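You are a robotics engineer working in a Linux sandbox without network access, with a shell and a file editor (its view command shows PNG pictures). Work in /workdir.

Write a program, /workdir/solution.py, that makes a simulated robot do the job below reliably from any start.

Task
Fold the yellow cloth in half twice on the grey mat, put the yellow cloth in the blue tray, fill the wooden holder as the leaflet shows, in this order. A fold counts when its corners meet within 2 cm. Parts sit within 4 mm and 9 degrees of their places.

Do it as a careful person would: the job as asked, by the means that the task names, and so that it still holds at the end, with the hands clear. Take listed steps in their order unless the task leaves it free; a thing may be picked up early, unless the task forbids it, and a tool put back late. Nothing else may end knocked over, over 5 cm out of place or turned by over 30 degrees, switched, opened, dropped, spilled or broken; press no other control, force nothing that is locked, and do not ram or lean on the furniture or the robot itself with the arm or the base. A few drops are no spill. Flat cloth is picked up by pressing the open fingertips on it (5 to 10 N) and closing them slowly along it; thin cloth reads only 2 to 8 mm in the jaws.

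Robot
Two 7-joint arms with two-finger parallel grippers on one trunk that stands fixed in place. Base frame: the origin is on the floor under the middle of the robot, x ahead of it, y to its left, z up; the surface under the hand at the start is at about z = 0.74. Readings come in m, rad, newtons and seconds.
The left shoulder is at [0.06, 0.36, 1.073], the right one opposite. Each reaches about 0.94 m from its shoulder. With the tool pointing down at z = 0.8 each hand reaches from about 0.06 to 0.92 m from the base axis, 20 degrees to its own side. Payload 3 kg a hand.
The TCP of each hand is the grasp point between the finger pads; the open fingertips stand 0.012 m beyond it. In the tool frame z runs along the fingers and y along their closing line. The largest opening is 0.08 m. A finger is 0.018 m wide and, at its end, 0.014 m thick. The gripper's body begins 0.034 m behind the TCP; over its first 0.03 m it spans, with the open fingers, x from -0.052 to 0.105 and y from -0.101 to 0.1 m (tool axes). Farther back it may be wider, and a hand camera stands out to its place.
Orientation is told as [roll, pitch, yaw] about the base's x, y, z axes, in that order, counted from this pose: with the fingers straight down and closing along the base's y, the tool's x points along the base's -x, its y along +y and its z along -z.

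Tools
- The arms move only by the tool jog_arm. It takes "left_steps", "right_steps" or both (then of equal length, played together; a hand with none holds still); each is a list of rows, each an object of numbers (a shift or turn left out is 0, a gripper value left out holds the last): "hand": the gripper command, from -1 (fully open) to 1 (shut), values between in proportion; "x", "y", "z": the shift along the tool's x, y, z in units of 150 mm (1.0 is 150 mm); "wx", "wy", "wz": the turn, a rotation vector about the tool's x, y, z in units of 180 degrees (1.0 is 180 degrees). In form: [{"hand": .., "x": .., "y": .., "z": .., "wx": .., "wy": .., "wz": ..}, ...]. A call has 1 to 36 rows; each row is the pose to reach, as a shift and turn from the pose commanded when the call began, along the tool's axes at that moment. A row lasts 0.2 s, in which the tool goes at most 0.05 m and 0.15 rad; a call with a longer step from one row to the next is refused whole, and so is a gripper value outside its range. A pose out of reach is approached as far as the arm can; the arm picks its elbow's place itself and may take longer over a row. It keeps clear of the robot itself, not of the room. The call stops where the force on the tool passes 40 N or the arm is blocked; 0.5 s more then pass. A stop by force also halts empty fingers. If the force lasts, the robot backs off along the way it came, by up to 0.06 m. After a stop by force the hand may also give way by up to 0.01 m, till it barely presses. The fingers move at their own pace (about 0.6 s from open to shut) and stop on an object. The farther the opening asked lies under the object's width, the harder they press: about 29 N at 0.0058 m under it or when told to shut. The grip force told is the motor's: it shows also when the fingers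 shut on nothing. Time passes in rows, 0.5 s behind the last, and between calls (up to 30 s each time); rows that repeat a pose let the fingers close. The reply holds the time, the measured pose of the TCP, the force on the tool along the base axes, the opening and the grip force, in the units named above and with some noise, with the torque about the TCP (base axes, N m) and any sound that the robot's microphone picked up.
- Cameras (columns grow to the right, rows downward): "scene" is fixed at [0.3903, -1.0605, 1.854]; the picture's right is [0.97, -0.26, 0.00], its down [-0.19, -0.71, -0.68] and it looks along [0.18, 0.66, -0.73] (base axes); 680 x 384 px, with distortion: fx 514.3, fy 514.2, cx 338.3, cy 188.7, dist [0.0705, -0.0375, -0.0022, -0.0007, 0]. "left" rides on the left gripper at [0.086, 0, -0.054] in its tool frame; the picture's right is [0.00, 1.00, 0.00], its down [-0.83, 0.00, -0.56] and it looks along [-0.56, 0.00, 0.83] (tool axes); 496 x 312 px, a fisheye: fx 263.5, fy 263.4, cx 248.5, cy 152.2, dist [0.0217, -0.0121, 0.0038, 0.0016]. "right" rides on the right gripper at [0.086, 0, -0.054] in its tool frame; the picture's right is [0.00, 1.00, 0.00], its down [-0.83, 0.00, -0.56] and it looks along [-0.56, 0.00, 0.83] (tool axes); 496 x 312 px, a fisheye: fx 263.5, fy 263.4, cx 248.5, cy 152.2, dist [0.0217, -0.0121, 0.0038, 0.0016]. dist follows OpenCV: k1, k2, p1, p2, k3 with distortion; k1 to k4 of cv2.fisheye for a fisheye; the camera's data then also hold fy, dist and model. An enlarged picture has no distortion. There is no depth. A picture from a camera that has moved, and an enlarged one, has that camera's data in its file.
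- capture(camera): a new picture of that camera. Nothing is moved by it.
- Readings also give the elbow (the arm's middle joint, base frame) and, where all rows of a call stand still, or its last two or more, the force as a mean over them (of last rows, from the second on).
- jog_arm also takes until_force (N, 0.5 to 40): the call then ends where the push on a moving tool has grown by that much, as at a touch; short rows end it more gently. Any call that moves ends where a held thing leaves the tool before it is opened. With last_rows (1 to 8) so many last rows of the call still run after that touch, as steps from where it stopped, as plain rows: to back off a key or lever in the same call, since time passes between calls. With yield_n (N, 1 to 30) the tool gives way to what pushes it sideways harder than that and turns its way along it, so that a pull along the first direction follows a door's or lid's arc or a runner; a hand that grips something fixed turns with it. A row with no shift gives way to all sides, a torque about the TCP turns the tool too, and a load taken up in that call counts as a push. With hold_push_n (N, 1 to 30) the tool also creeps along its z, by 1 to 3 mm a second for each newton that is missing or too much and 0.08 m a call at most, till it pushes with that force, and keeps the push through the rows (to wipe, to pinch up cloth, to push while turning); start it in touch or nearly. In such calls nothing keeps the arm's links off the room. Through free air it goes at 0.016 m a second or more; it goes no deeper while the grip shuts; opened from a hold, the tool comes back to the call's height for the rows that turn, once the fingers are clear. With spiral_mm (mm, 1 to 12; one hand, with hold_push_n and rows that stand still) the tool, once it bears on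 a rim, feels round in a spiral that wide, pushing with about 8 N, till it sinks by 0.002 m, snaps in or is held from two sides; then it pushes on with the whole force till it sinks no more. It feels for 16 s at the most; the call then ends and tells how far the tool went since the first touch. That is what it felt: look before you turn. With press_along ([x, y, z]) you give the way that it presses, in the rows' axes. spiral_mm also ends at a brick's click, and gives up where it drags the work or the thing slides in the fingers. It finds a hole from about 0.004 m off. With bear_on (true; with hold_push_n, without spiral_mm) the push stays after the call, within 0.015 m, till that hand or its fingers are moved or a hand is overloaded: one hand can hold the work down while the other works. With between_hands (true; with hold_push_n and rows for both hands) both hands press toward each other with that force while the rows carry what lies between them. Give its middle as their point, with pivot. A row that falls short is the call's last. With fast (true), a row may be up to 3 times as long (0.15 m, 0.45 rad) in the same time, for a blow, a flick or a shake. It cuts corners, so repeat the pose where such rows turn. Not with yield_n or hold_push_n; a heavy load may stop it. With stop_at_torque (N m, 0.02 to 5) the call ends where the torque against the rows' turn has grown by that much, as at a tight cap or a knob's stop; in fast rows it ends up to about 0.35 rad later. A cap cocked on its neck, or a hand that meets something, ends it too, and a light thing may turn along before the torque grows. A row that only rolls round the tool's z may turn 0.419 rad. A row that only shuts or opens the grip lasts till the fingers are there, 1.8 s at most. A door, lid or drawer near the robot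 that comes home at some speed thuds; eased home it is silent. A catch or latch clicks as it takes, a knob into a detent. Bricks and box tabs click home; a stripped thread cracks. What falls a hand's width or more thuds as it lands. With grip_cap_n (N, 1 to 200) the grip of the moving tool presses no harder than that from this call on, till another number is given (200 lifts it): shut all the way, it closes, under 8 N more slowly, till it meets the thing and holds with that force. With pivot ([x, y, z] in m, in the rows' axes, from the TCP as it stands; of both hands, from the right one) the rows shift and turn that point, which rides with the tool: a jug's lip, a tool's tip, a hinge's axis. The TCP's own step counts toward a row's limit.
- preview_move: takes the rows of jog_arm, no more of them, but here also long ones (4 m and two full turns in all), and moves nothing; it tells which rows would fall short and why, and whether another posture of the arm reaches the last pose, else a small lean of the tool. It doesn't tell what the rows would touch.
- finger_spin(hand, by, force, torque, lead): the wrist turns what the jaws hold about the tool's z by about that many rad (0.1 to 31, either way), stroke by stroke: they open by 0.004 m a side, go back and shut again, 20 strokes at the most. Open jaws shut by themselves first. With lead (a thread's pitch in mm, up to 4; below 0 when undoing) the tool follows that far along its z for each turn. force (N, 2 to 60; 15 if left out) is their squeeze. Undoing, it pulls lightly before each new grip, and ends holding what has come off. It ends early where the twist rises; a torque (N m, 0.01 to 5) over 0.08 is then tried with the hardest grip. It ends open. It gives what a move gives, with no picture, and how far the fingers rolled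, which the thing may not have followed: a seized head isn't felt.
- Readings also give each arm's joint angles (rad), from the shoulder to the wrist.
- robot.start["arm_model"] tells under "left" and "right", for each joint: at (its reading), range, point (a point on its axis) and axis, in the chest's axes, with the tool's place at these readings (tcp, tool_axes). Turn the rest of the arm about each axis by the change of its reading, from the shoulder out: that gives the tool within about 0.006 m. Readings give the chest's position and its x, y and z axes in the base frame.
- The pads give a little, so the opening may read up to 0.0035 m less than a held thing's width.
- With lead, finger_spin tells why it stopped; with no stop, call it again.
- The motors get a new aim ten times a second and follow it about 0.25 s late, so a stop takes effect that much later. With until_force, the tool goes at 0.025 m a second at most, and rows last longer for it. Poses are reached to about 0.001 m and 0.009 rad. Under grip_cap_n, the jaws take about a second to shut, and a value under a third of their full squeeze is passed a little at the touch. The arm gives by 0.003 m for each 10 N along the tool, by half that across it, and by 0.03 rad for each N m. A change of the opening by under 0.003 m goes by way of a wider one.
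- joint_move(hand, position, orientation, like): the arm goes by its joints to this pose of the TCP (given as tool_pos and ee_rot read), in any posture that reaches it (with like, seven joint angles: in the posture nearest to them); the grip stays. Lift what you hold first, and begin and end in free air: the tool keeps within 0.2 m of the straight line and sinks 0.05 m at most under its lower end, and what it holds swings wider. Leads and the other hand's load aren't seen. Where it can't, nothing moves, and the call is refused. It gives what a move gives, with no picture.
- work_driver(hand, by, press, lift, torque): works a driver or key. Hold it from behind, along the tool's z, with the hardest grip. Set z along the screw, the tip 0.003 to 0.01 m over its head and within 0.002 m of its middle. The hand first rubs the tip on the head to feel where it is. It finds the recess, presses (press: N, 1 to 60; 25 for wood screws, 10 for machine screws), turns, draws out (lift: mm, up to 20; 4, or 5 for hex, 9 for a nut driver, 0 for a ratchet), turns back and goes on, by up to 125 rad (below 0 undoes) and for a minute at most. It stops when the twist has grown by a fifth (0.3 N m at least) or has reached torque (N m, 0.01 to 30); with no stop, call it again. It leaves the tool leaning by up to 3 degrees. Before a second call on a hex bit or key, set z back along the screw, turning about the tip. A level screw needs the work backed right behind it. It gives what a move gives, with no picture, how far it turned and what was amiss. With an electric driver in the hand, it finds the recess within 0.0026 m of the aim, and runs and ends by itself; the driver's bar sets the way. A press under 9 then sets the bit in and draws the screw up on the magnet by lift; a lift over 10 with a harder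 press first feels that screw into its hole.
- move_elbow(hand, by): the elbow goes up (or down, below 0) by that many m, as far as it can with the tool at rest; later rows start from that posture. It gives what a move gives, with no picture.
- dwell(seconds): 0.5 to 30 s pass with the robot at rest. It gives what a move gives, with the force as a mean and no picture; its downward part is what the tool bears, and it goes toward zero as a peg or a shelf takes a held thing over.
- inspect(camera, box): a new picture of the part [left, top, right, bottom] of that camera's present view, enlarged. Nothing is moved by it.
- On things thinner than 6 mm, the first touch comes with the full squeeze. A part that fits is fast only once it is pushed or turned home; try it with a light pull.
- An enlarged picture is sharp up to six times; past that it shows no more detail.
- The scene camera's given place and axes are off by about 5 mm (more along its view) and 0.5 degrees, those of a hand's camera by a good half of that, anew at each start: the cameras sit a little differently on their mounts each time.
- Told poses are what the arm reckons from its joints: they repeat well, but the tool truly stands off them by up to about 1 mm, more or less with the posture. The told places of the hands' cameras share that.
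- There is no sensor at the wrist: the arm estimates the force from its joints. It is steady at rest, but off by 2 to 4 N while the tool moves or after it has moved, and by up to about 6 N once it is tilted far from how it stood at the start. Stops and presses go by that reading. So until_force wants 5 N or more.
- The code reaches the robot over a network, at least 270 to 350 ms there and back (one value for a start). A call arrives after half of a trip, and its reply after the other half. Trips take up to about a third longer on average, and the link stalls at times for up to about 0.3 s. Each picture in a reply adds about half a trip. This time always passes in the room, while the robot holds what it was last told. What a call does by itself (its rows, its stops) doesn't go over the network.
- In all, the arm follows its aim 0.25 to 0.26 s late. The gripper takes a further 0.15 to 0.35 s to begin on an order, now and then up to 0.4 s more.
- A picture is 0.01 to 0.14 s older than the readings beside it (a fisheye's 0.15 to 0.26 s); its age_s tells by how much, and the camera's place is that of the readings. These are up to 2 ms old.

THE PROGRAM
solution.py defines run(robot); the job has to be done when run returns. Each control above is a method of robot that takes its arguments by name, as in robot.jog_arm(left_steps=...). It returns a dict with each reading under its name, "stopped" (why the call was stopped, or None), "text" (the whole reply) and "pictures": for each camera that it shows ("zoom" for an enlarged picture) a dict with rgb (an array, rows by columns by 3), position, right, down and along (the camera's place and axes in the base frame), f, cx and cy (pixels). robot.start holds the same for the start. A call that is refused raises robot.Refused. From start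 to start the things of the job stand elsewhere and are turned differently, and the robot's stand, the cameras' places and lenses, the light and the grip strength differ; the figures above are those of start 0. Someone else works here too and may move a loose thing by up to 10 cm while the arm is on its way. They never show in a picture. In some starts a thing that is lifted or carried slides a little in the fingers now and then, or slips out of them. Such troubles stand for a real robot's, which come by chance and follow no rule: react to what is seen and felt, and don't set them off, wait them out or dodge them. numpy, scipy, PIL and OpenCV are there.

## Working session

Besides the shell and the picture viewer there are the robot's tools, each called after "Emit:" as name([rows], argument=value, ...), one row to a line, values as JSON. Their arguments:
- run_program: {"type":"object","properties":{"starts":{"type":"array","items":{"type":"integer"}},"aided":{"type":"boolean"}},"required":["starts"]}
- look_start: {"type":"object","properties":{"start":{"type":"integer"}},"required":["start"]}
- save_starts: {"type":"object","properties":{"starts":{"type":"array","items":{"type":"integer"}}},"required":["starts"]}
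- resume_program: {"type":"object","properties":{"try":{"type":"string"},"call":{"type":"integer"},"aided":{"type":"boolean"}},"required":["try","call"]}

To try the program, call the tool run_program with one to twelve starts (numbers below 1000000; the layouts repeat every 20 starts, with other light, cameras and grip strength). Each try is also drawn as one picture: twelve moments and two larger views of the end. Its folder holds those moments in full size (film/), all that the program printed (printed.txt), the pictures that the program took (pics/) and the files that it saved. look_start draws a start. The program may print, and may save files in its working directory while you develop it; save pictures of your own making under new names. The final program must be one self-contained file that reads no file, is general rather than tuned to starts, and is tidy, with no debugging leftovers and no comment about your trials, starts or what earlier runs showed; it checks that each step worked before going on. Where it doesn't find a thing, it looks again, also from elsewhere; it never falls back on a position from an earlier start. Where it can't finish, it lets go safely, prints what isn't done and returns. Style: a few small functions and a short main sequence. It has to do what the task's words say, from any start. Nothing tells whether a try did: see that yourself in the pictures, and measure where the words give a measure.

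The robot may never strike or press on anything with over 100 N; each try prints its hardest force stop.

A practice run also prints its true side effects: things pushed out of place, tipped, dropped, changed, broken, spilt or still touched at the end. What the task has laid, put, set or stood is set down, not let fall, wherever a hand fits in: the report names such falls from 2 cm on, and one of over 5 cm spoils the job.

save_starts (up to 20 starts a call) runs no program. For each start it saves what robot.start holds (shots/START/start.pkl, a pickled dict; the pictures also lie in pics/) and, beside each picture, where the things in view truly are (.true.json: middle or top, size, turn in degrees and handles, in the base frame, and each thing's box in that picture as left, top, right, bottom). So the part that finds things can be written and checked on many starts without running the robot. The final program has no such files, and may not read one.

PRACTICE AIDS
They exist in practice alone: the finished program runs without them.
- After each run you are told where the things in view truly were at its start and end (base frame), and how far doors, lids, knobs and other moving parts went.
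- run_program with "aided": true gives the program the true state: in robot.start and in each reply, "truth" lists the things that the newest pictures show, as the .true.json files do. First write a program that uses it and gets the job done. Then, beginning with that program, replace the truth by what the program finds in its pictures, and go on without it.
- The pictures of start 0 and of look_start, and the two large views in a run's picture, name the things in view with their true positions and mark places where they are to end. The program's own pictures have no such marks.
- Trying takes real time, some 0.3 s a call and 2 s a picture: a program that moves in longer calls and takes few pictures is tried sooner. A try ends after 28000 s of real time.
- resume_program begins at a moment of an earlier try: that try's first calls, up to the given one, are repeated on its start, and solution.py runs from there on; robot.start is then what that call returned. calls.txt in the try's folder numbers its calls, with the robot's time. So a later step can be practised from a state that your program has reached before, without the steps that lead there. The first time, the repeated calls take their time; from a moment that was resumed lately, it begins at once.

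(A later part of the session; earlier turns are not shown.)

```bash
cd /workdir; cat src/d_parts.py
```

```text
# ---------------------------------------------------------------- the parts

HOLDER_TOP = MAT + 0.028
POCKET_FLOOR = MAT + 0.006
LABEL_ARC = 150


def label_direction(part, view):
    """The bearing in which a standing part's label faces, and by how much the picture leaves that open."""
    tone, low, high = part.label
    angles = np.arange(0, 360, 2)
    ring = np.c_[part.place[:2] + way(angles) * part.radius, np.full(len(angles), MAT)]
    points = ring[:, None] + np.linspace((0, 0, low), (0, 0, high), 7)
    shown = ramp((unit(view.eye[:2] - ring[:, :2]) * way(angles)).sum(1), 0.25, 0.5) * view.at("clear", points).mean(1)
    evidence = shown * (2 * view.at(tone, points).mean(1) - 1) * (1 if tone == "green" else -1)
    marks = (abs(wrap(angles[:, None] - angles)) <= LABEL_ARC / 2) @ evidence
    likely = angles[marks > marks.max() - 0.9]
    middle = bearing(way(likely).sum(0))
    return middle, abs(wrap(likely - middle)).max()


def locate(cell, part, read_label):
    """Looks at a loose part from close by. The yaw of a labelled one is then 0 when its label faces the robot."""
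    yaw = 0
    for attempt in range(6):
        aim = part.place[:2]
        view = look_at(cell, "right", aim, yaw)
        notice_changes(cell, view, part)
        if not find(cell, part, [view]):
            find_all(cell, [part])
            park(cell, "left")
            yaw += 60
        elif norm(part.place[:2] - aim) < 0.03:
            if not (part.label and read_label) or part.place[4]:
                return
            facing, doubt = label_direction(part, view)
            aside = wrap(bearing(view.eye[:2] - part.place[:2]) - facing)
            part.place[3] = facing + 180
            log(cell, "label", wrap(part.place[3]), doubt, round(aside), "true", wrap(truth(cell, part.name).get("yaw", np.nan) + 90))  #dbg
            if doubt <= 7 and (50 < abs(aside) < 118 or attempt > 2):
                return
            edges = wrap(facing + 180 + vec(80, -80), easy_yaw("right", aim))
            yaw = edges[np.argmin(abs(edges - easy_yaw("right", aim)))]
    raise Trouble(f"the {part.name} does not show clearly")


def grasp_pose(part, place, grasp, opening):
    """The right hand's pose on a part at a place; a grasp is (spin, pitch, height) on the part."""
    spin, pitch, height = grasp
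    axes = Rotation.from_euler("ZYZ", place[3:6], degrees=True) * Rotation.from_euler("ZY", (spin, -pitch), degrees=True)
    position = placed(vec(0, 0, height - part.height / 2)[None], place)[0]
    return hand_pose("right", position, axes.as_matrix() @ FINGERS_DOWN, opening)


def pick_pose(part, grasp):
    pose = grasp_pose(part, part.place, grasp, part.grip_width + 0.018)
    return moved(pose, up=max(0, MAT + 0.0165 - pose[2]))


def strain(pose, points):
    """What speaks against a pose of the right hand; infinite where it is out of reach or would touch something."""
    if not within_reach("right", pose) or not within_reach("right", moved(pose, up=0.06)) or lowest_point(pose) < MAT + 0.003:
        return np.inf
    room = clearance(pose, points)
    return np.inf if room < 0.003 else 0.02 / min(room, 0.015) + (abs(pose[3] - easy_yaw("right", pose)) / 140) ** 4


def plan_grasp(cell, part, goals):
    """The best grasp with which the part can be taken and put at one of the goals, and that goal; or None."""
    points = cell.obstacles(part)
    if part.place[4]:
        grasps = [(spin, pitch * (1 if spin else -1), part.height * 0.62) for spin in (0, 180) for pitch in (55, 60, 65, 70)]
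        grasps = [(spin, -pitch, height) for spin, pitch, height in grasps]
    else:
        grasps = grid((0, 180) if part.period else range(0, 360, 15), (0, 12, -12, 24, -24), (part.grip, part.grip + 0.004))
    plans = []
    for grasp in grasps:
        cost = strain(pick_pose(part, grasp), points) + abs(grasp[1]) / 20 + 150 * abs(grasp[2] - part.grip)
        if np.isfinite(cost):
            plans += [(cost + strain(grasp_pose(part, goal, grasp, part.grip_width + 0.012), points) + extra, grasp, goal)
                      for goal, extra in goals]
    for cost, grasp, goal in sorted(plans, key=lambda plan: plan[0])[:1]:
        if np.isfinite(cost):
            log(cell, "plan", part.name, round(cost, 2), grasp, goal, pick_pose(part, grasp), grasp_pose(part, goal, grasp, 0))  #dbg
            return grasp, goal
    return None


def pick(cell, part, grasp):
    """Takes hold of a part after a last look. Gives the part's frame in tool axes, or None if it got away."""
    planned, pose = part.place.copy(), pick_pose(part, grasp)
    cell.go("right", moved(pose, z=max(pose[2] + 0.05, part.place[2] * 2 - MAT + 0.03), opening=0.08))
    view = cell.look("right")
    notice_changes(cell, view, part)
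    if not find(cell, part, [view], least=0.3) or norm(part.place[:3] - planned[:3]) > 0.008:
        return None
    part.place[3] = part.place[3] if part.place[4] and not part.period else wrap(part.place[3], planned[3], part.period or 1e-9)
    pose = pick_pose(part, grasp)
    if clearance(pose, cell.obstacles(part)) < 0.001:
        return None
    above = moved(pose, z=cell.pose("right")[2])
    cell.must_move({"right": [above] * 3})
    if cell.move({"right": [pose]}, 0.01, until_force=10):
        cell.move({"right": [pose]})
        cell.move({"right": [moved(pose, opening=part.grip_width - 0.012), moved(pose, opening=0), moved(pose, opening=0)]}, 0.004)
        log(cell, "gripped", cell.width("right"), cell.pose("right") - pose, truth(cell, part.name))  #dbg
        if cell.width("right") > 0.007:
            return frame(part.place, cell.pose("right"))
    cell.move({"right": [moved(cell.pose("right"), opening=pose[6])] * 3 + [above]})
    return None


def frame(place, pose):
    """The middle and axes, in tool axes, of a thing at a place that the jaws have centred between them."""
    tool = tool_axes(pose)
    return (place[:3] - pose[:3]) @ tool * (1, 0, 1), tool.T @ Rotation.from_euler("ZYZ", place[3:6], degrees=True).as_matrix()


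def carrying_pose(hold, goal):
    """The right hand's pose that brings the held part to a place."""
    tool = Rotation.from_euler("ZYZ", goal[3:6], degrees=True).as_matrix() @ hold[1].T
    return hand_pose("right", goal[:3] - tool @ hold[0], tool, 0)


def carry(cell, part, hold, goal):
    """Brings the held part to a little above a place. Gives a picture from there and how the part now sits in the jaws."""
    load = part, hold[0] + part.bulk @ hold[1].T
    height = cell.pose("right")[2] + (0.14 if part.place[4] else 0.02)
    cell.move({"right": cell.route("right", moved(carrying_pose(hold, goal), up=goal_gap(part, goal)), height, load)}, 0.03)
    if cell.width("right") < 0.006 or cell.now["stopped"]:
        part.place[:2] = cell.pose("right")[:2]
        raise Trouble(f"the {part.name} slipped")
    view = cell.look("right")
    return view, hold_seen(cell, view, part, hold)


def goal_gap(part, goal):
    return 0.02 if goal[2] - part.height / 2 < MAT + 0.001 else HOLDER_TOP - POCKET_FLOOR + 0.02


def hold_seen(cell, view, part, hold):
    """The hold as the picture shows it, if the part has slid or tipped between the pads; else as it was."""
    closing = view.tool[:, 1]
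    yaw = bearing(closing) - 90
    axes = Rotation.from_euler("z", -yaw, degrees=True).as_matrix() @ view.tool @ hold[1]
    place = vec(view.tcp + view.tool @ hold[0], yaw, np.degrees(np.arcsin(axes[0, 2])), bearing(axes[:2, 0]))
    steps = np.array([vec(way(yaw) * 0.003, 0, 0, 0, 0), vec(0, 0, 0.003, 0, 0, 0), vec(0, 0, 0, 0, 4, 0)])
    best, mark = best_fit(lambda trials, gap: likeness([view], part, trials, gap),
                          place + grid(range(-4, 5), range(-6, 2), range(-5, 6)) @ steps, steps * 0.7, 0.003, 0.0007)
    marks = likeness([view], part, np.array([place, best]), 0.0015)
    log(cell, "in hand", best - place, marks, "width", cell.width("right"), "true", truth(cell, part.name).get("centre", np.nan) - place[:3], truth(cell, part.name).get("tilt"))  #dbg
    view.cover(placed(part.bulk * 1.1, place))
    if marks[1] < 3 or marks[0] > 0.75 * marks[1]:
        return hold
    return frame(best, hand_pose("right", view.tcp, view.tool, 0))


def let_go(cell, part):
    pose = moved(cell.pose("right"), up=0.0005)
    loose = moved(pose, opening=max(cell.width("right"), part.grip_width) + 0.012)
    cell.opening["right"] = cell.width("right") - 0.004
    cell.move({"right": [loose] * 2}, 0.003)
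    cell.must_move({"right": [moved(loose, z=MAT + 0.145)]}, 0.025)


def rim(x, y, *size):
    """Points on a circle or a rectangle, each with its way outward."""
    if len(size) == 1:
        ring = way(np.arange(0, 360, 15))
        return np.c_[(x, y) + ring * size, ring]
    sides = np.repeat(way(np.arange(0, 360, 90)), 6, 0)
    return np.c_[(x, y) + (sides + np.tile(np.linspace(-0.75, 0.75, 6), 4)[:, None] * sides[:, ::-1]) * size, sides]


def find_pockets(cell, view):
    """Sets the holder's place exactly, by the pockets that nothing hides. Tells whether they showed."""
    rims = np.vstack([rim(0, 0, 0.0545, 0.0945) * (1, 1, -1, -1)] + [rim(*part.pocket) for part in cell.parts if not part.seated])
    for part in cell.parts:
        if part.seated:
            view.cover(placed(part.bulk * 1.1, part.place))

    def score(places, gap):
        bright, dark = (placed(np.c_[rims[:, :2] + k * rims[:, 2:], np.full(len(rims), 0.014)], places) for k in (gap, -gap))
        shown = view.at("clear", bright) * view.at("clear", dark)
        contrast = np.tanh(2 * (view.at("light", bright) - view.at("light", dark))) * view.at("wood", bright)
        return (shown * contrast).sum(1) / (shown.sum(1) + 10)

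    near = np.arange(-0.012, 0.0121, 0.003)
    guesses = cell.holder.place + grid(near, near, [0], (-4, -2, 0, 2, 4), [0], [0])
    place, mark = best_fit(score, guesses, np.diag([0.002, 0.002, 0, 1.2, 0, 0])[[0, 1, 3]], 0.003, 0.0007)
    seen(cell, cell.holder, place, mark)  #dbg
    if mark > 0.35:
        cell.holder.place = place
        for part in cell.parts:
            if part.seated:
                part.place = pocket_place(cell, part)
    return mark > 0.35


def check_holder(cell):
    """Looks at the holder from above, and finds it anew if it has been moved."""
    for _ in range(3):
        view = look_at(cell, "right", cell.holder.place[:2] - (0.03, 0), 0, MAT + 0.17)
        if find_pockets(cell, view):
            return view
        if not find(cell, cell.holder, [view], least=0.4):
            find_all(cell, [cell.holder])
            park(cell, "left")
    raise Trouble("the holder's pockets do not show")


def pocket_place(cell, part, spin=0):
    spot = placed(vec(part.pocket[:2], 0)[None], cell.holder.place)[0, :2]
    return vec(spot, POCKET_FLOOR + part.height / 2, cell.holder.place[3], 0, spin)


def insert(cell, part, hold, spin):
    """Lowers the held part into its pocket, feeling for it if it meets the rim, and lets go once it is down."""
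    for attempt in range(4):
        view, hold = carry(cell, part, hold, pocket_place(cell, part, spin))
        if not find_pockets(cell, view):
            find(cell, cell.holder, [view], least=0.3)
            continue
        seat = carrying_pose(hold, pocket_place(cell, part, spin))
        over_rim = moved(seat, up=HOLDER_TOP - POCKET_FLOOR + 0.004)
        cell.move({"right": [moved(over_rim, up=0.012)]})
        if cell.move({"right": [over_rim]}, 0.005, until_force=7):
            cell.move({"right": [over_rim]})
            log(cell, "over rim", cell.pose("right") - over_rim, truth(cell, part.name).get("centre", np.nan) - pocket_place(cell, part)[:3])  #dbg
            cell.move({"right": [moved(seat, up=-0.006)]}, 0.004, until_force=7)
        log(cell, "lowered", cell.pose("right") - seat, cell.now["right_ft_force"], truth(cell, part.name))  #dbg
        if cell.pose("right")[2] > seat[2] + 0.005:
            cell.move({"right": [cell.pose("right")] * 3}, hold_push_n=7, spiral_mm=5,
                      press_along=(-tool_axes(seat)[2]).tolist())
            log(cell, "SPIRAL", cell.pose("right") - seat, cell.now["stopped"], cell.now["text"][-150:].replace("\n", " "), truth(cell, part.name))  #dbg
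        if cell.pose("right")[2] < seat[2] + 0.012:
            return let_go(cell, part)
    set_down(cell, part, hold, vec(free_spot(cell, part), MAT + part.height / 2, cell.holder.place[3], 0, spin))
    raise Trouble(f"the {part.name} did not go into its pocket")


def set_down(cell, part, hold, goal):
    """Stands the held part on the mat."""
    view, hold = carry(cell, part, hold, goal)
    pose = carrying_pose(hold, goal)
    cell.move({"right": [moved(pose, up=0.015)]})
    cell.move({"right": [moved(pose, up=-0.008)]}, 0.004, until_force=6)
    log(cell, "set down", cell.pose("right") - pose, truth(cell, part.name))  #dbg
    part.place = vec(goal[:3], goal[3] + goal[5], 0, 0)
    let_go(cell, part)


def free_spot(cell, part, left_limit=0.0):
    """A spot on the mat, right of the limit and in easy reach, with room around it."""
    spots = grid(cell.front + np.arange(0.06, 0.33, 0.01), np.arange(cell.right_end + 0.06, 0, 0.01))
    room = cKDTree(np.vstack([cell.obstacles(part)[:, :2], cell.cloth])).query(spots)[0] - part.radius
    inland = np.minimum(spots[:, 0] - cell.front, spots[:, 1] - cell.right_end)
    excess = np.maximum(spots[:, 1] + part.radius - left_limit, norm(spots - shoulder("right")[:2]) - 0.76).clip(0)
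    return spots[np.argmax(room.clip(max=0.06) + 0.2 * inland.clip(max=0.11) - 0.05 * norm(spots - part.place[:2]) - 9 * excess)]


def restand(cell, part, left_limit=0.0):
    """Stands a part upright on a free spot, turned as nearly as can be as it is to sit. Tells whether it did."""
    spot = free_spot(cell, part, left_limit)
    period = 360 if part.label else part.period or 1e-9
    goals = [(vec(spot, MAT + part.height / 2, 0, 0, spin), abs(wrap(spin, 0, period)) / 40) for spin in range(0, 360, 30)]
    plan = plan_grasp(cell, part, goals)
    if plan is None:
        return False
    hold = pick(cell, part, plan[0])
    if hold is not None:
        set_down(cell, part, hold, plan[1])
    return True


def make_room(cell, part, left_limit=0.0):
    """Moves the part, or else the nearest loose neighbour that keeps the hand from it."""
    loose = [other for other in cell.parts if not other.seated]
    for other in sorted(loose, key=lambda other: norm(other.place[:2] - part.place[:2]))[:3]:
        if other is not part:
            locate(cell, other, False)
        if restand(cell, other, left_limit):
            return
    raise Trouble(f"the hand cannot get at the {part.name}")


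def is_seated(cell, part):
    """Looks whether the part stands in its pocket."""
    part.place = pocket_place(cell, part)
    view = look_at(cell, "right", cell.holder.place[:2] - (0.03, 0), 0, MAT + 0.17)
    mark = likeness([view], part, part.place[None], 0.003)[0]
    log(cell, "SEATED", part.name, mark, truth(cell, part.name))  #dbg
    part.seated = mark > 0.15
    return part.seated


def seat_part(cell, part):
    """One go at bringing a part into its pocket, or at least to where that can be done. Tells whether it sits."""
    locate(cell, part, True)
    spins = [0] if part.label else range(0, 360, part.period or 30)
    plan = None if part.place[4] else plan_grasp(cell, part, [(pocket_place(cell, part, spin), 0) for spin in spins])
    if plan is None:
        return make_room(cell, part)
    hold = pick(cell, part, plan[0])
    if hold is None:
        return False
    insert(cell, part, hold, plan[1][5])
    return is_seated(cell, part)


def fill_holder(cell):
    park(cell, "left")
    check_holder(cell)
    for part in cell.parts:
        persist(cell, 7, f"the {part.name} is not in the holder", seat_part, part)
```

```bash
cd /workdir; cat old_e_cloth_v2.py | sed -n '/^def true_corner/,$p'; cat x5.py rs.py sm.py lg.sh cv.py lv.py ed.py
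```

```text
def true_corner(outline, corner, inward, along):
    """Where the two sides of a corner would meet if its tip lay flat; they run inward and along from it."""
    offsets = (outline - corner) @ np.transpose([inward, along])
    sides = [offsets[(abs(offsets[:, 1 - k] - 0.032) < 0.012) & (abs(offsets[:, k]) < 0.019), k] for k in (0, 1)]
    if min(map(len, sides)) < 4:
        raise Trouble("a corner of the cloth does not lie flat")
    return corner + inward * np.median(sides[0]) + along * np.median(sides[1])


def fold_once(cell):
    """Takes the near edge in both hands, draws the cloth onto the mat anew and lays that edge on the hem."""
    corners, ahead, left = square_up(cell.cloth)
    for hand, corner in zip(HANDS, corners):
        pinch_beside(cell, hand, corner, ahead, -left * SIDE[hand], 0.022)
    span = CLOTH - 0.044
    hold_out(cell, span, 0.15, 1.08)
    hem = draw_onto_mat(cell, span, 0.028)
    log(cell, "hem", hem.ravel())  #dbg
    if abs(norm(hem[0] - hem[1]) - CLOTH) > 0.025:
        raise Trouble("the hem does not lie straight")
    left = unit(hem[0] - hem[1])
    ahead = way(bearing(left) - 90)
    hem = np.array([true_corner(cell.cloth, corner, ahead, -left * SIDE[hand]) for hand, corner in zip(HANDS, hem)])
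    log(cell, "hem", hem.ravel())  #dbg
    cell.cloth, cell.folds = np.vstack([hem, hem + ahead * CLOTH / 2]), 1
    edges = {hand: hem.mean(0) + unit(hem[0] - hem[1]) * SIDE[hand] * span / 2 for hand in HANDS}
    lay_edge(cell, edges, ahead, 2, [(0.16, 0.12)])
    smooth(cell, edges, ahead, 2)


def fold_again(cell):
    """Takes both layers by the near left corner and lays them on the near right corner."""
    corners, ahead, left = square_up(cell.cloth)
    length, goal = norm(corners[0] - corners[1]), true_corner(cell.cloth, corners[1], ahead, left)
    log(cell, "corners", corners[:2].ravel(), goal)  #dbg
    pinch_beside(cell, "left", corners[0], -left, ahead, VAR["inset"])
    cell.folds, cell.cloth = 2, cell.cloth[(cell.cloth - goal) @ left < length / 2]
    lay_edge(cell, {"left": goal + ahead * VAR["inset"] + left * 0.003}, left, 4, [(length - 0.05, 0.05), (length - 0.09, 0.09), (length / 2, 0.12)])
    smooth(cell, {"left": goal + ahead * 0.02}, left, 4)


def push_out(cell):
    """Pushes the packet by its far fold till it lies square to the table's edge and juts out over it."""
    _, ahead, left = square_up(cell.cloth)
    middle = vec(cv2.minAreaRect(np.float32(cell.cloth))[0]) + left * 0.012
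    offsets = (cell.cloth - middle) @ np.transpose([ahead, left])
    back = middle + ahead * offsets[abs(offsets[:, 1]) < 0.05, 0].max()
    if back[0] < cell.front + CLOTH / 2 - 0.014:
        return False
    pose = vec(back + ahead * 0.022, TOUCH + 0.0015, bearing(ahead), 0, 0, 0.06)
    end = vec(cell.front + CLOTH / 2 - 0.017, pose[1:3], 0, 0, 0, 0.06)
    cell.go("left", moved(pose, up=0.02))
    cell.move({"left": [pose, end, end]}, 0.006)
    cell.move({"left": [moved(end, (0.01, 0)), moved(end, (0.01, 0), 0.05)]}, 0.02)
    log(cell, "pushed", back[0] - cell.front, cloth_truth(cell))  #dbg
    cell.cloth = cell.cloth + end[:2] - pose[:2]
    return True


def clamp(cell, y):
    """Takes the packet where it juts out: one finger rises under it and the other shuts on that."""
    def jaws(x, z, opening):
        pose = vec(cell.front + x, y, MAT + z, -90, 50, 0, opening)
        pose[:3] += tool_axes(pose) @ (0, opening / 2, -TIPS)
        return pose

    cell.must_move({"left": [jaws(-0.01, 0.2, 0.08), jaws(-0.04, 0.04, 0.08), jaws(-0.04, -0.018, 0.08)]})
    cell.must_move({"left": [jaws(-0.025, -0.028, 0.08), jaws(-0.004, -0.028, 0.08), jaws(-0.004, -0.002, 0.08)]}, 0.008)
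    cell.look("left")  #dbg
    cell.move({"left": [jaws(-0.004, -0.002, 0)] * 4}, 0.004)
    log(cell, "CLAMP", cell.width("left"), cloth_truth(cell))  #dbg
    check_grip(cell, "left")


def stow(cell):
    """Takes all four layers at the near edge and lays the packet in the tray, its fold first."""
    if push_out(cell):
        return
    near = cell.cloth[cell.cloth[:, 0] < cell.front + 0.03, 1]
    y = (near.min() + near.max()) / 2 - VAR["off"]
    clamp(cell, y)
    lift = (0.03, 0.09), (0.09, 0.135), (0.09, 0.19)
    cell.must_move({"left": [vec(cell.front + a, y, TOUCH + h, -90, 30, 0, 0) for a, h in lift]}, 0.015)
    log(cell, "lifted", cloth_truth(cell))  #dbg
    yaw = wrap(cell.tray.place[3], 0, 90)
    inward = way(yaw)
    arc = (0.07, 0.19, 36), (0.07, 0.135, 36), (0.025, 0.11, 30), (-0.03, 0.06, 25), (-0.052, 0.012, 18)
    cell.must_move({"left": [stretched("left", vec(cell.tray.place[:2] + inward * a, TOUCH + h, yaw - 90, inward * lean, 0))
                             for a, h, lean in arc]}, 0.015)
    log(cell, "laid", cloth_truth(cell))  #dbg
    cell.look("left")  #dbg
    check_grip(cell, "left")
    release(cell, -inward / 2, 0.03, "left")
    cell.cloth = cell.tray.place[None, :2]

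def jaws(point, yaw, lean, opening):
    """The pose in which the tip of the lower finger's pad is at a point."""
    pose = vec(point, yaw, lean, opening)
    axes = tool_axes(pose)
    pose[:3] += axes @ (0, np.sign(axes[2, 1]) * opening / 2, -TIPS)
    return pose

def scoop(cell, hand, y, yaw, depth):
    lean = VAR["lean"] * way(wrap(yaw + 90, 0, 180))
    def path(*steps):
        return {hand: [jaws((cell.front + x, y, MAT + z), yaw, lean, opening) for x, z, opening in steps]}
    cell.move({hand: cell.route(hand, path((-0.025, -0.02, 0.07))[hand][0], .85)}); log(cell, "joints", cell.now[hand + "_joint angles"])
    cell.move(path((-0.003, -0.02, 0.07), (-0.003, -0.02, 0.07), (-0.003, 0.002, 0.05), (depth, 0.009, 0.04)), 0.004); side(cell, hand); log(cell, "scooped", cloth_truth(cell))
    cell.move(path(*[(depth, 0.009, 0)] * 3), 0.002); side(cell, hand)
    log(cell, "CLAMP", cell.width(hand), cell.now[hand + "_ft_force"], cloth_truth(cell))

def side(cell, hand="left"):
    show(cell.look(hand).lens["rgb"])

def overhead(cell, hand):
    x, y = truth(cell, "yellow cloth")["centre"][:2]; other = HANDS[hand == "left"]
    cell.move({hand: cell.route(hand, stretched(hand, vec(x, y, .98, 0, -15, 0, 0.08)), .9), other: cell.route(other, rest_pose(other), .9)})
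    v = top(cell, hand); log(cell, "LOOK", cloth_truth(cell))
    try: cell.cloth = cloth_outline(cell, [v])
    except Trouble: pass

def finish_fold1(cell):
    cell.opening = {h: 0 for h in HANDS}
    span = CLOTH - .044
    views = [cell.look(hand) for hand in HANDS]
    cell.cloth = cloth_outline(cell, views)
    hem = np.array([cell.cloth[np.argmax(cell.cloth @ (-1, SIDE[hand]))] for hand in HANDS])
    left = unit(hem[0] - hem[1]); ahead = way(bearing(left) - 90)
    hem = np.array([true_corner(cell.cloth, corner, ahead, -left * SIDE[hand]) for hand, corner in zip(HANDS, hem)])
    log(cell, "hem", hem.ravel(), cell.front, [mat_edge([v], 0, (cell.front - .02, cell.front + .02), (hem[1, 1], hem[0, 1])) for v in views], cloth_truth(cell))
    cell.front += .004
    edges = {hand: hem.mean(0) + unit(hem[0] - hem[1]) * SIDE[hand] * span / 2 for hand in HANDS}
    def both(*steps, step=.015, **options):
        cell.move({hand: [vec(edge + (a, b), TOUCH + h, -90 * SIDE[hand], 0, -2 * SIDE[hand], 0) for a, b, h in steps] for hand, edge in edges.items()}, step, **options)
    both((.16, 0, .12), (.12, 0, .1), (.07, 0, .06), (.04, 0, .024), (.035, 0, .005))
    both((.018, .012, .005), step=.005)
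    both((.018, .012, -.006), step=.002, until_force=5); log(cell, "ear", [cell.pose(h)[2] for h in HANDS])
    both((.018, .012, .012), (.045, 0, .012), (.045, 0, .008), step=.006)
    both((.045, 0, -.006), step=.002, until_force=5)
    pull = {hand: vec(cell.front - VAR["over"] - edges[hand][0], 0) for hand in HANDS}
    cell.move({hand: [cell.pose(hand)] * 3 + [moved(cell.pose(hand), pull[hand])] * 2 for hand in HANDS}, .004, hold_push_n=4)
    edges = {hand: edges[hand] + pull[hand] for hand in HANDS}
    both((.045, 0, .012), (.027, 0, .009), step=.006)
    release(cell, vec(-1, 0), .04, *HANDS)

def run(robot):
    cell = resumed(robot)
    finish_fold1(cell)
    overhead(cell, "right")
    corners, ahead, left = square_up(cell.cloth)
    near = [true_corner(cell.cloth, corners[k], ahead, left * (2 * k - 1)) for k in (0, 1)]
    log(cell, "near", near)
    y0, y1 = near[0][1] - VAR["inset"], near[1][1] + VAR["inset"]
    scoop(cell, "right", y0, 85, VAR["depth"])
    path = []
    for k in np.linspace(0, 1, 9)[1:]:
        c, s = way(180 * k)
        path.append(jaws((cell.front + VAR["depth"] + VAR["more"] * k + VAR["in"] * s, (y0 + y1) / 2 + (y0 - y1) / 2 * c, MAT + .009 + .001 * k + VAR["h"] * s), 85 - 160 * k, (VAR["lean"] - 10 * k + VAR["pitch"] * s) * way(-5 + 20 * k), 0))
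    cell.move({"right": path[:4]}, .015); log(cell, "mid", cloth_truth(cell))
    cell.move({"right": path[4:]}, .015); side(cell, "right"); log(cell, "laid", cloth_truth(cell))
    release(cell, vec(-1, 0), .03, "right")
    overhead(cell, "left")
    stow2(cell)

def stow2(cell):
    near = cell.cloth[cell.cloth[:, 0] < cell.front + 0.03, 1]
    y = (near.min() + near.max()) / 2 - VAR["off"]
    scoop(cell, "left", y, -90, VAR["depth"])
    lift = (0.03, 0.08), (0.08, 0.125), (0.08, 0.18)
    cell.move({"left": [vec(cell.front + a, y, TOUCH + h, -90, 30, 0, 0) for a, h in lift]}, 0.015)
    log(cell, "lifted", cloth_truth(cell)); peek(cell, size=.13)
    yaw = wrap(cell.tray.place[3], 0, 90)
    inward = way(yaw)
    arc = [stretched("left", vec(cell.tray.place[:2] + inward * a, TOUCH + h, yaw - 90, inward * lean, 0)) for a, h, lean in ((0.05, 0.18, 30), (0.05, 0.135, 30), (0.01, 0.11, 30), (-0.04, 0.06, 25), (-0.06, 0.012, 18))]
    cell.move({"left": arc[:2]}, 0.015); peek(cell, size=.13)
    cell.move({"left": arc[2:]}, 0.015); side(cell)
    log(cell, "laid", cloth_truth(cell))
    release(cell, -inward / 2, 0.03, "left")
    overhead(cell, "left"); peek(cell, size=.13)
"""rs.py run time experiment.py 'dict(...)' : builds a resume experiment with the cell's knowledge taken from that run's log"""
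import sys,re,os
run,t,exp,var=sys.argv[1:5]; P={}
for l in open(f'/workdir/runs/{run}/log.txt'):
    m=re.match(r'\[(\d+) ',l)
    if not m or int(m[1])>float(t): continue
    if '] edges' in l: e=l.split('edges ')[1].split(' ',2); E=(float(e[0]),float(e[1]),eval(e[2].replace('array','')))
    m=re.search(r'seen (.*?) \[(.*?)\] ([\d.]+)',l)
    if m and float(m[3])>.27: P[m[1]]=[float(x) for x in m[2].split()]+[0]
open('/tmp/x.py','w').write(f'''
VAR.update({var})
def resumed(robot):
    cell = Cell(robot); log(cell, "VAR", VAR)
    cell.front, cell.right_end, offs = {E}
    for hand, o in zip(HANDS, offs): cell.mounts[hand][2] = vec(o)
    for thing in cell.things: thing.place = vec({P}[thing.name])
    cell.cloth = vec(truth(cell, "yellow cloth")["centre"][:2])[None]; cell.lane = cell.cloth[0, 1]
    return cell
'''+open(exp).read())
os.system('/workdir/build.sh /tmp/x.py')
"""sm.py run [starts] : one line per stage with the corners relative to the bottom right one"""
import sys,glob,re
import numpy as np
for d in sorted(glob.glob(f'runs/{sys.argv[1]}_*')):
    if sys.argv[2:] and d.split('start')[1] not in sys.argv[2:]: continue
    out=[]
    for l in open(d+'/log.txt'):
        w=l.split('] ',1)[-1].split()
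        if not w: continue
        m=re.search(r'open ([\d.]+) d (\d+) (\d+) (\d+)',l)
        if w[0]=='VAR': out.append(' '.join(re.findall(r': (-?[\d.]+)',l)))
        elif w[0] in('STOP','SHORT','UNWIND'): out.append(w[0]+'@'+l[1:].split()[0])
        elif w[0]=='TROUBLE': out.append(' '.join(w[:9]))
        elif w[0]=='SCOOP': out.append('w'+'/'.join(str(round(float(x)*1e3,1)) for x in re.search(r'SCOOP \[(.*?)\]',l)[1].split(',')))
        elif w[0]=='LOOK' and m:
            t=f'v{re.search(r" v(-?[0-9]+)",l)[1]}:'+(f'({m[2]},{m[3]},{m[4]})' if int(m[2])<45 else f'o{m[1]}')
            if out and t.split(':')[1]==out[-1].split(':')[-1]: out.pop()
            out.append(t)
    print(d.split('start')[1],' '.join(out))
#!/bin/bash
# lg.sh run starts... : cloth part of the log
r=$1; shift
for s in "$@"; do echo "== $s"; grep -v "seen\|label\|plan \|gripped\|in hand\|set down\|edges\|over rim\|lowered\|SEATED" runs/${r}_start$s/log.txt | sed 's/np.int64//g;s/np.float64//g' | sed -E 's/([0-9]\.[0-9]{4})[0-9]+/\1/g' | cut -c1-${W:-170}; done
"""cv.py cols run/start:idx,... : crops; top views are rectified, side views are cropped round the jaws"""
from lv import *
ims=[];lab=[]
for a in sys.argv[2:]:
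    run,idx=a.split(':'); run=run.replace('/','_start')
    if not idx[0].isdigit():
        import re
        key,_,off=idx.partition('+')
        idx=','.join(str(int(re.search(r' v(-?\d+)',l)[1])+int(off or 0)) for l in open(f'runs/{run}/log.txt') if re.search(key,l))
    for i,v in load(run,[int(k) for k in idx.split(',')]).items():
        t=v.T.get('yellow cloth')
        if v.tcp[2]>1.0 and t:
            m=np.array(t['centre']); h=max(.115,abs(np.array(t['own_corners'])-m)[:,:2].max()+.03); s=np.linspace(h,-h,240)
            im=cv2.remap(bgr(v),v.pixels(grid(m[0]+s,m[1]+s,[MAT+.004]).reshape(240,240,3)).astype(np.float32),None,1)
        else: im=cv2.resize(bgr(v)[0:290,103:393],(240,240),interpolation=cv2.INTER_AREA)
        ims.append(im); lab.append(f'{run[-4:]} v{i}')
cv2.imwrite('v/a.png',mont(ims,int(sys.argv[1]),1,lab))
import pickle,glob,cv2,numpy as np,time,sys
from mont import mont
exec(''.join(open(f).read() for f in sorted(glob.glob('/workdir/src/[a-f]_*.py'))))
np.set_printoptions(precision=4,suppress=True,linewidth=200)
def log(cell,*a): pass
def seen(*a): pass
def truth(*a): return {}
def raw(run):
    f=open(glob.glob(f'/workdir/runs/{run}/views.pkl')[0],'rb'); L=[]
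    while True:
        try: L.append(pickle.load(f))
        except EOFError: return L
def load(run,idx=None):
    L=raw(run); last={tuple(r[2][0]):r[2] for r in L}; out={}
    for i in (range(len(L)) if idx is None else idx):
        r=L[i]; v=View(r[0],r[1],last[tuple(r[2][0])]); v.T={t['name']:t for t in r[4] or []}; v.t=r[3]; out[i]=v
    return out
def bgr(v): return cv2.cvtColor(v.lens['rgb'],cv2.COLOR_RGB2BGR)
def draw(im,v,thing,place,col=(255,0,255)):
    for _,p in thing.solids: cv2.polylines(im,[cv2.convexHull((v.pixels(placed(p,place))*16).round().astype(np.int32))],True,col,1,cv2.LINE_AA,4)
    return im
def shade(v):
    im=bgr(v); e=cv2.Canny((v.tones['clear']*255).astype(np.uint8),50,100); im[e>0]=(0,255,0); return im
if __name__=='__main__':
    ims=[];lab=[]
    for a in sys.argv[2:]:
        run,idx=a.split(':'); run=run.replace('/','_start')
        for i,v in load(run,[int(k) for k in idx.split(',')]).items(): ims.append(bgr(v)); lab.append(f'{a.split(":")[0]} v{i}')
    c=int(sys.argv[1]); cv2.imwrite('v/a.png',mont(ims,c,min(1,3.2/c),lab))
def sub(f,a,b):
    f='/workdir/src/'+{'a':'a_base','b':'b_view','c':'c_cell','d':'d_parts','e':'e_cloth','f':'f_main'}.get(f,f)+'.py'
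    s=open(f).read(); assert s.count(a)==1,(f,a,s.count(a)); open(f,'w').write(s.replace(a,b))
def fun(f,name,new):
    """replace a top-level function"""
    import re
    f='/workdir/src/'+{'a':'a_base','b':'b_view','c':'c_cell','d':'d_parts','e':'e_cloth','f':'f_main'}.get(f,f)+'.py'
    s=open(f).read(); m=re.search(r'^def '+name+r'\(.*?(?=\n\n\n|\n*\Z)',s,re.S|re.M); assert m,name
    open(f,'w').write(s[:m.start()]+new.strip('\n')+s[m.end():] if new.strip() else s[:m.start()]+s[m.end()+3:])
```

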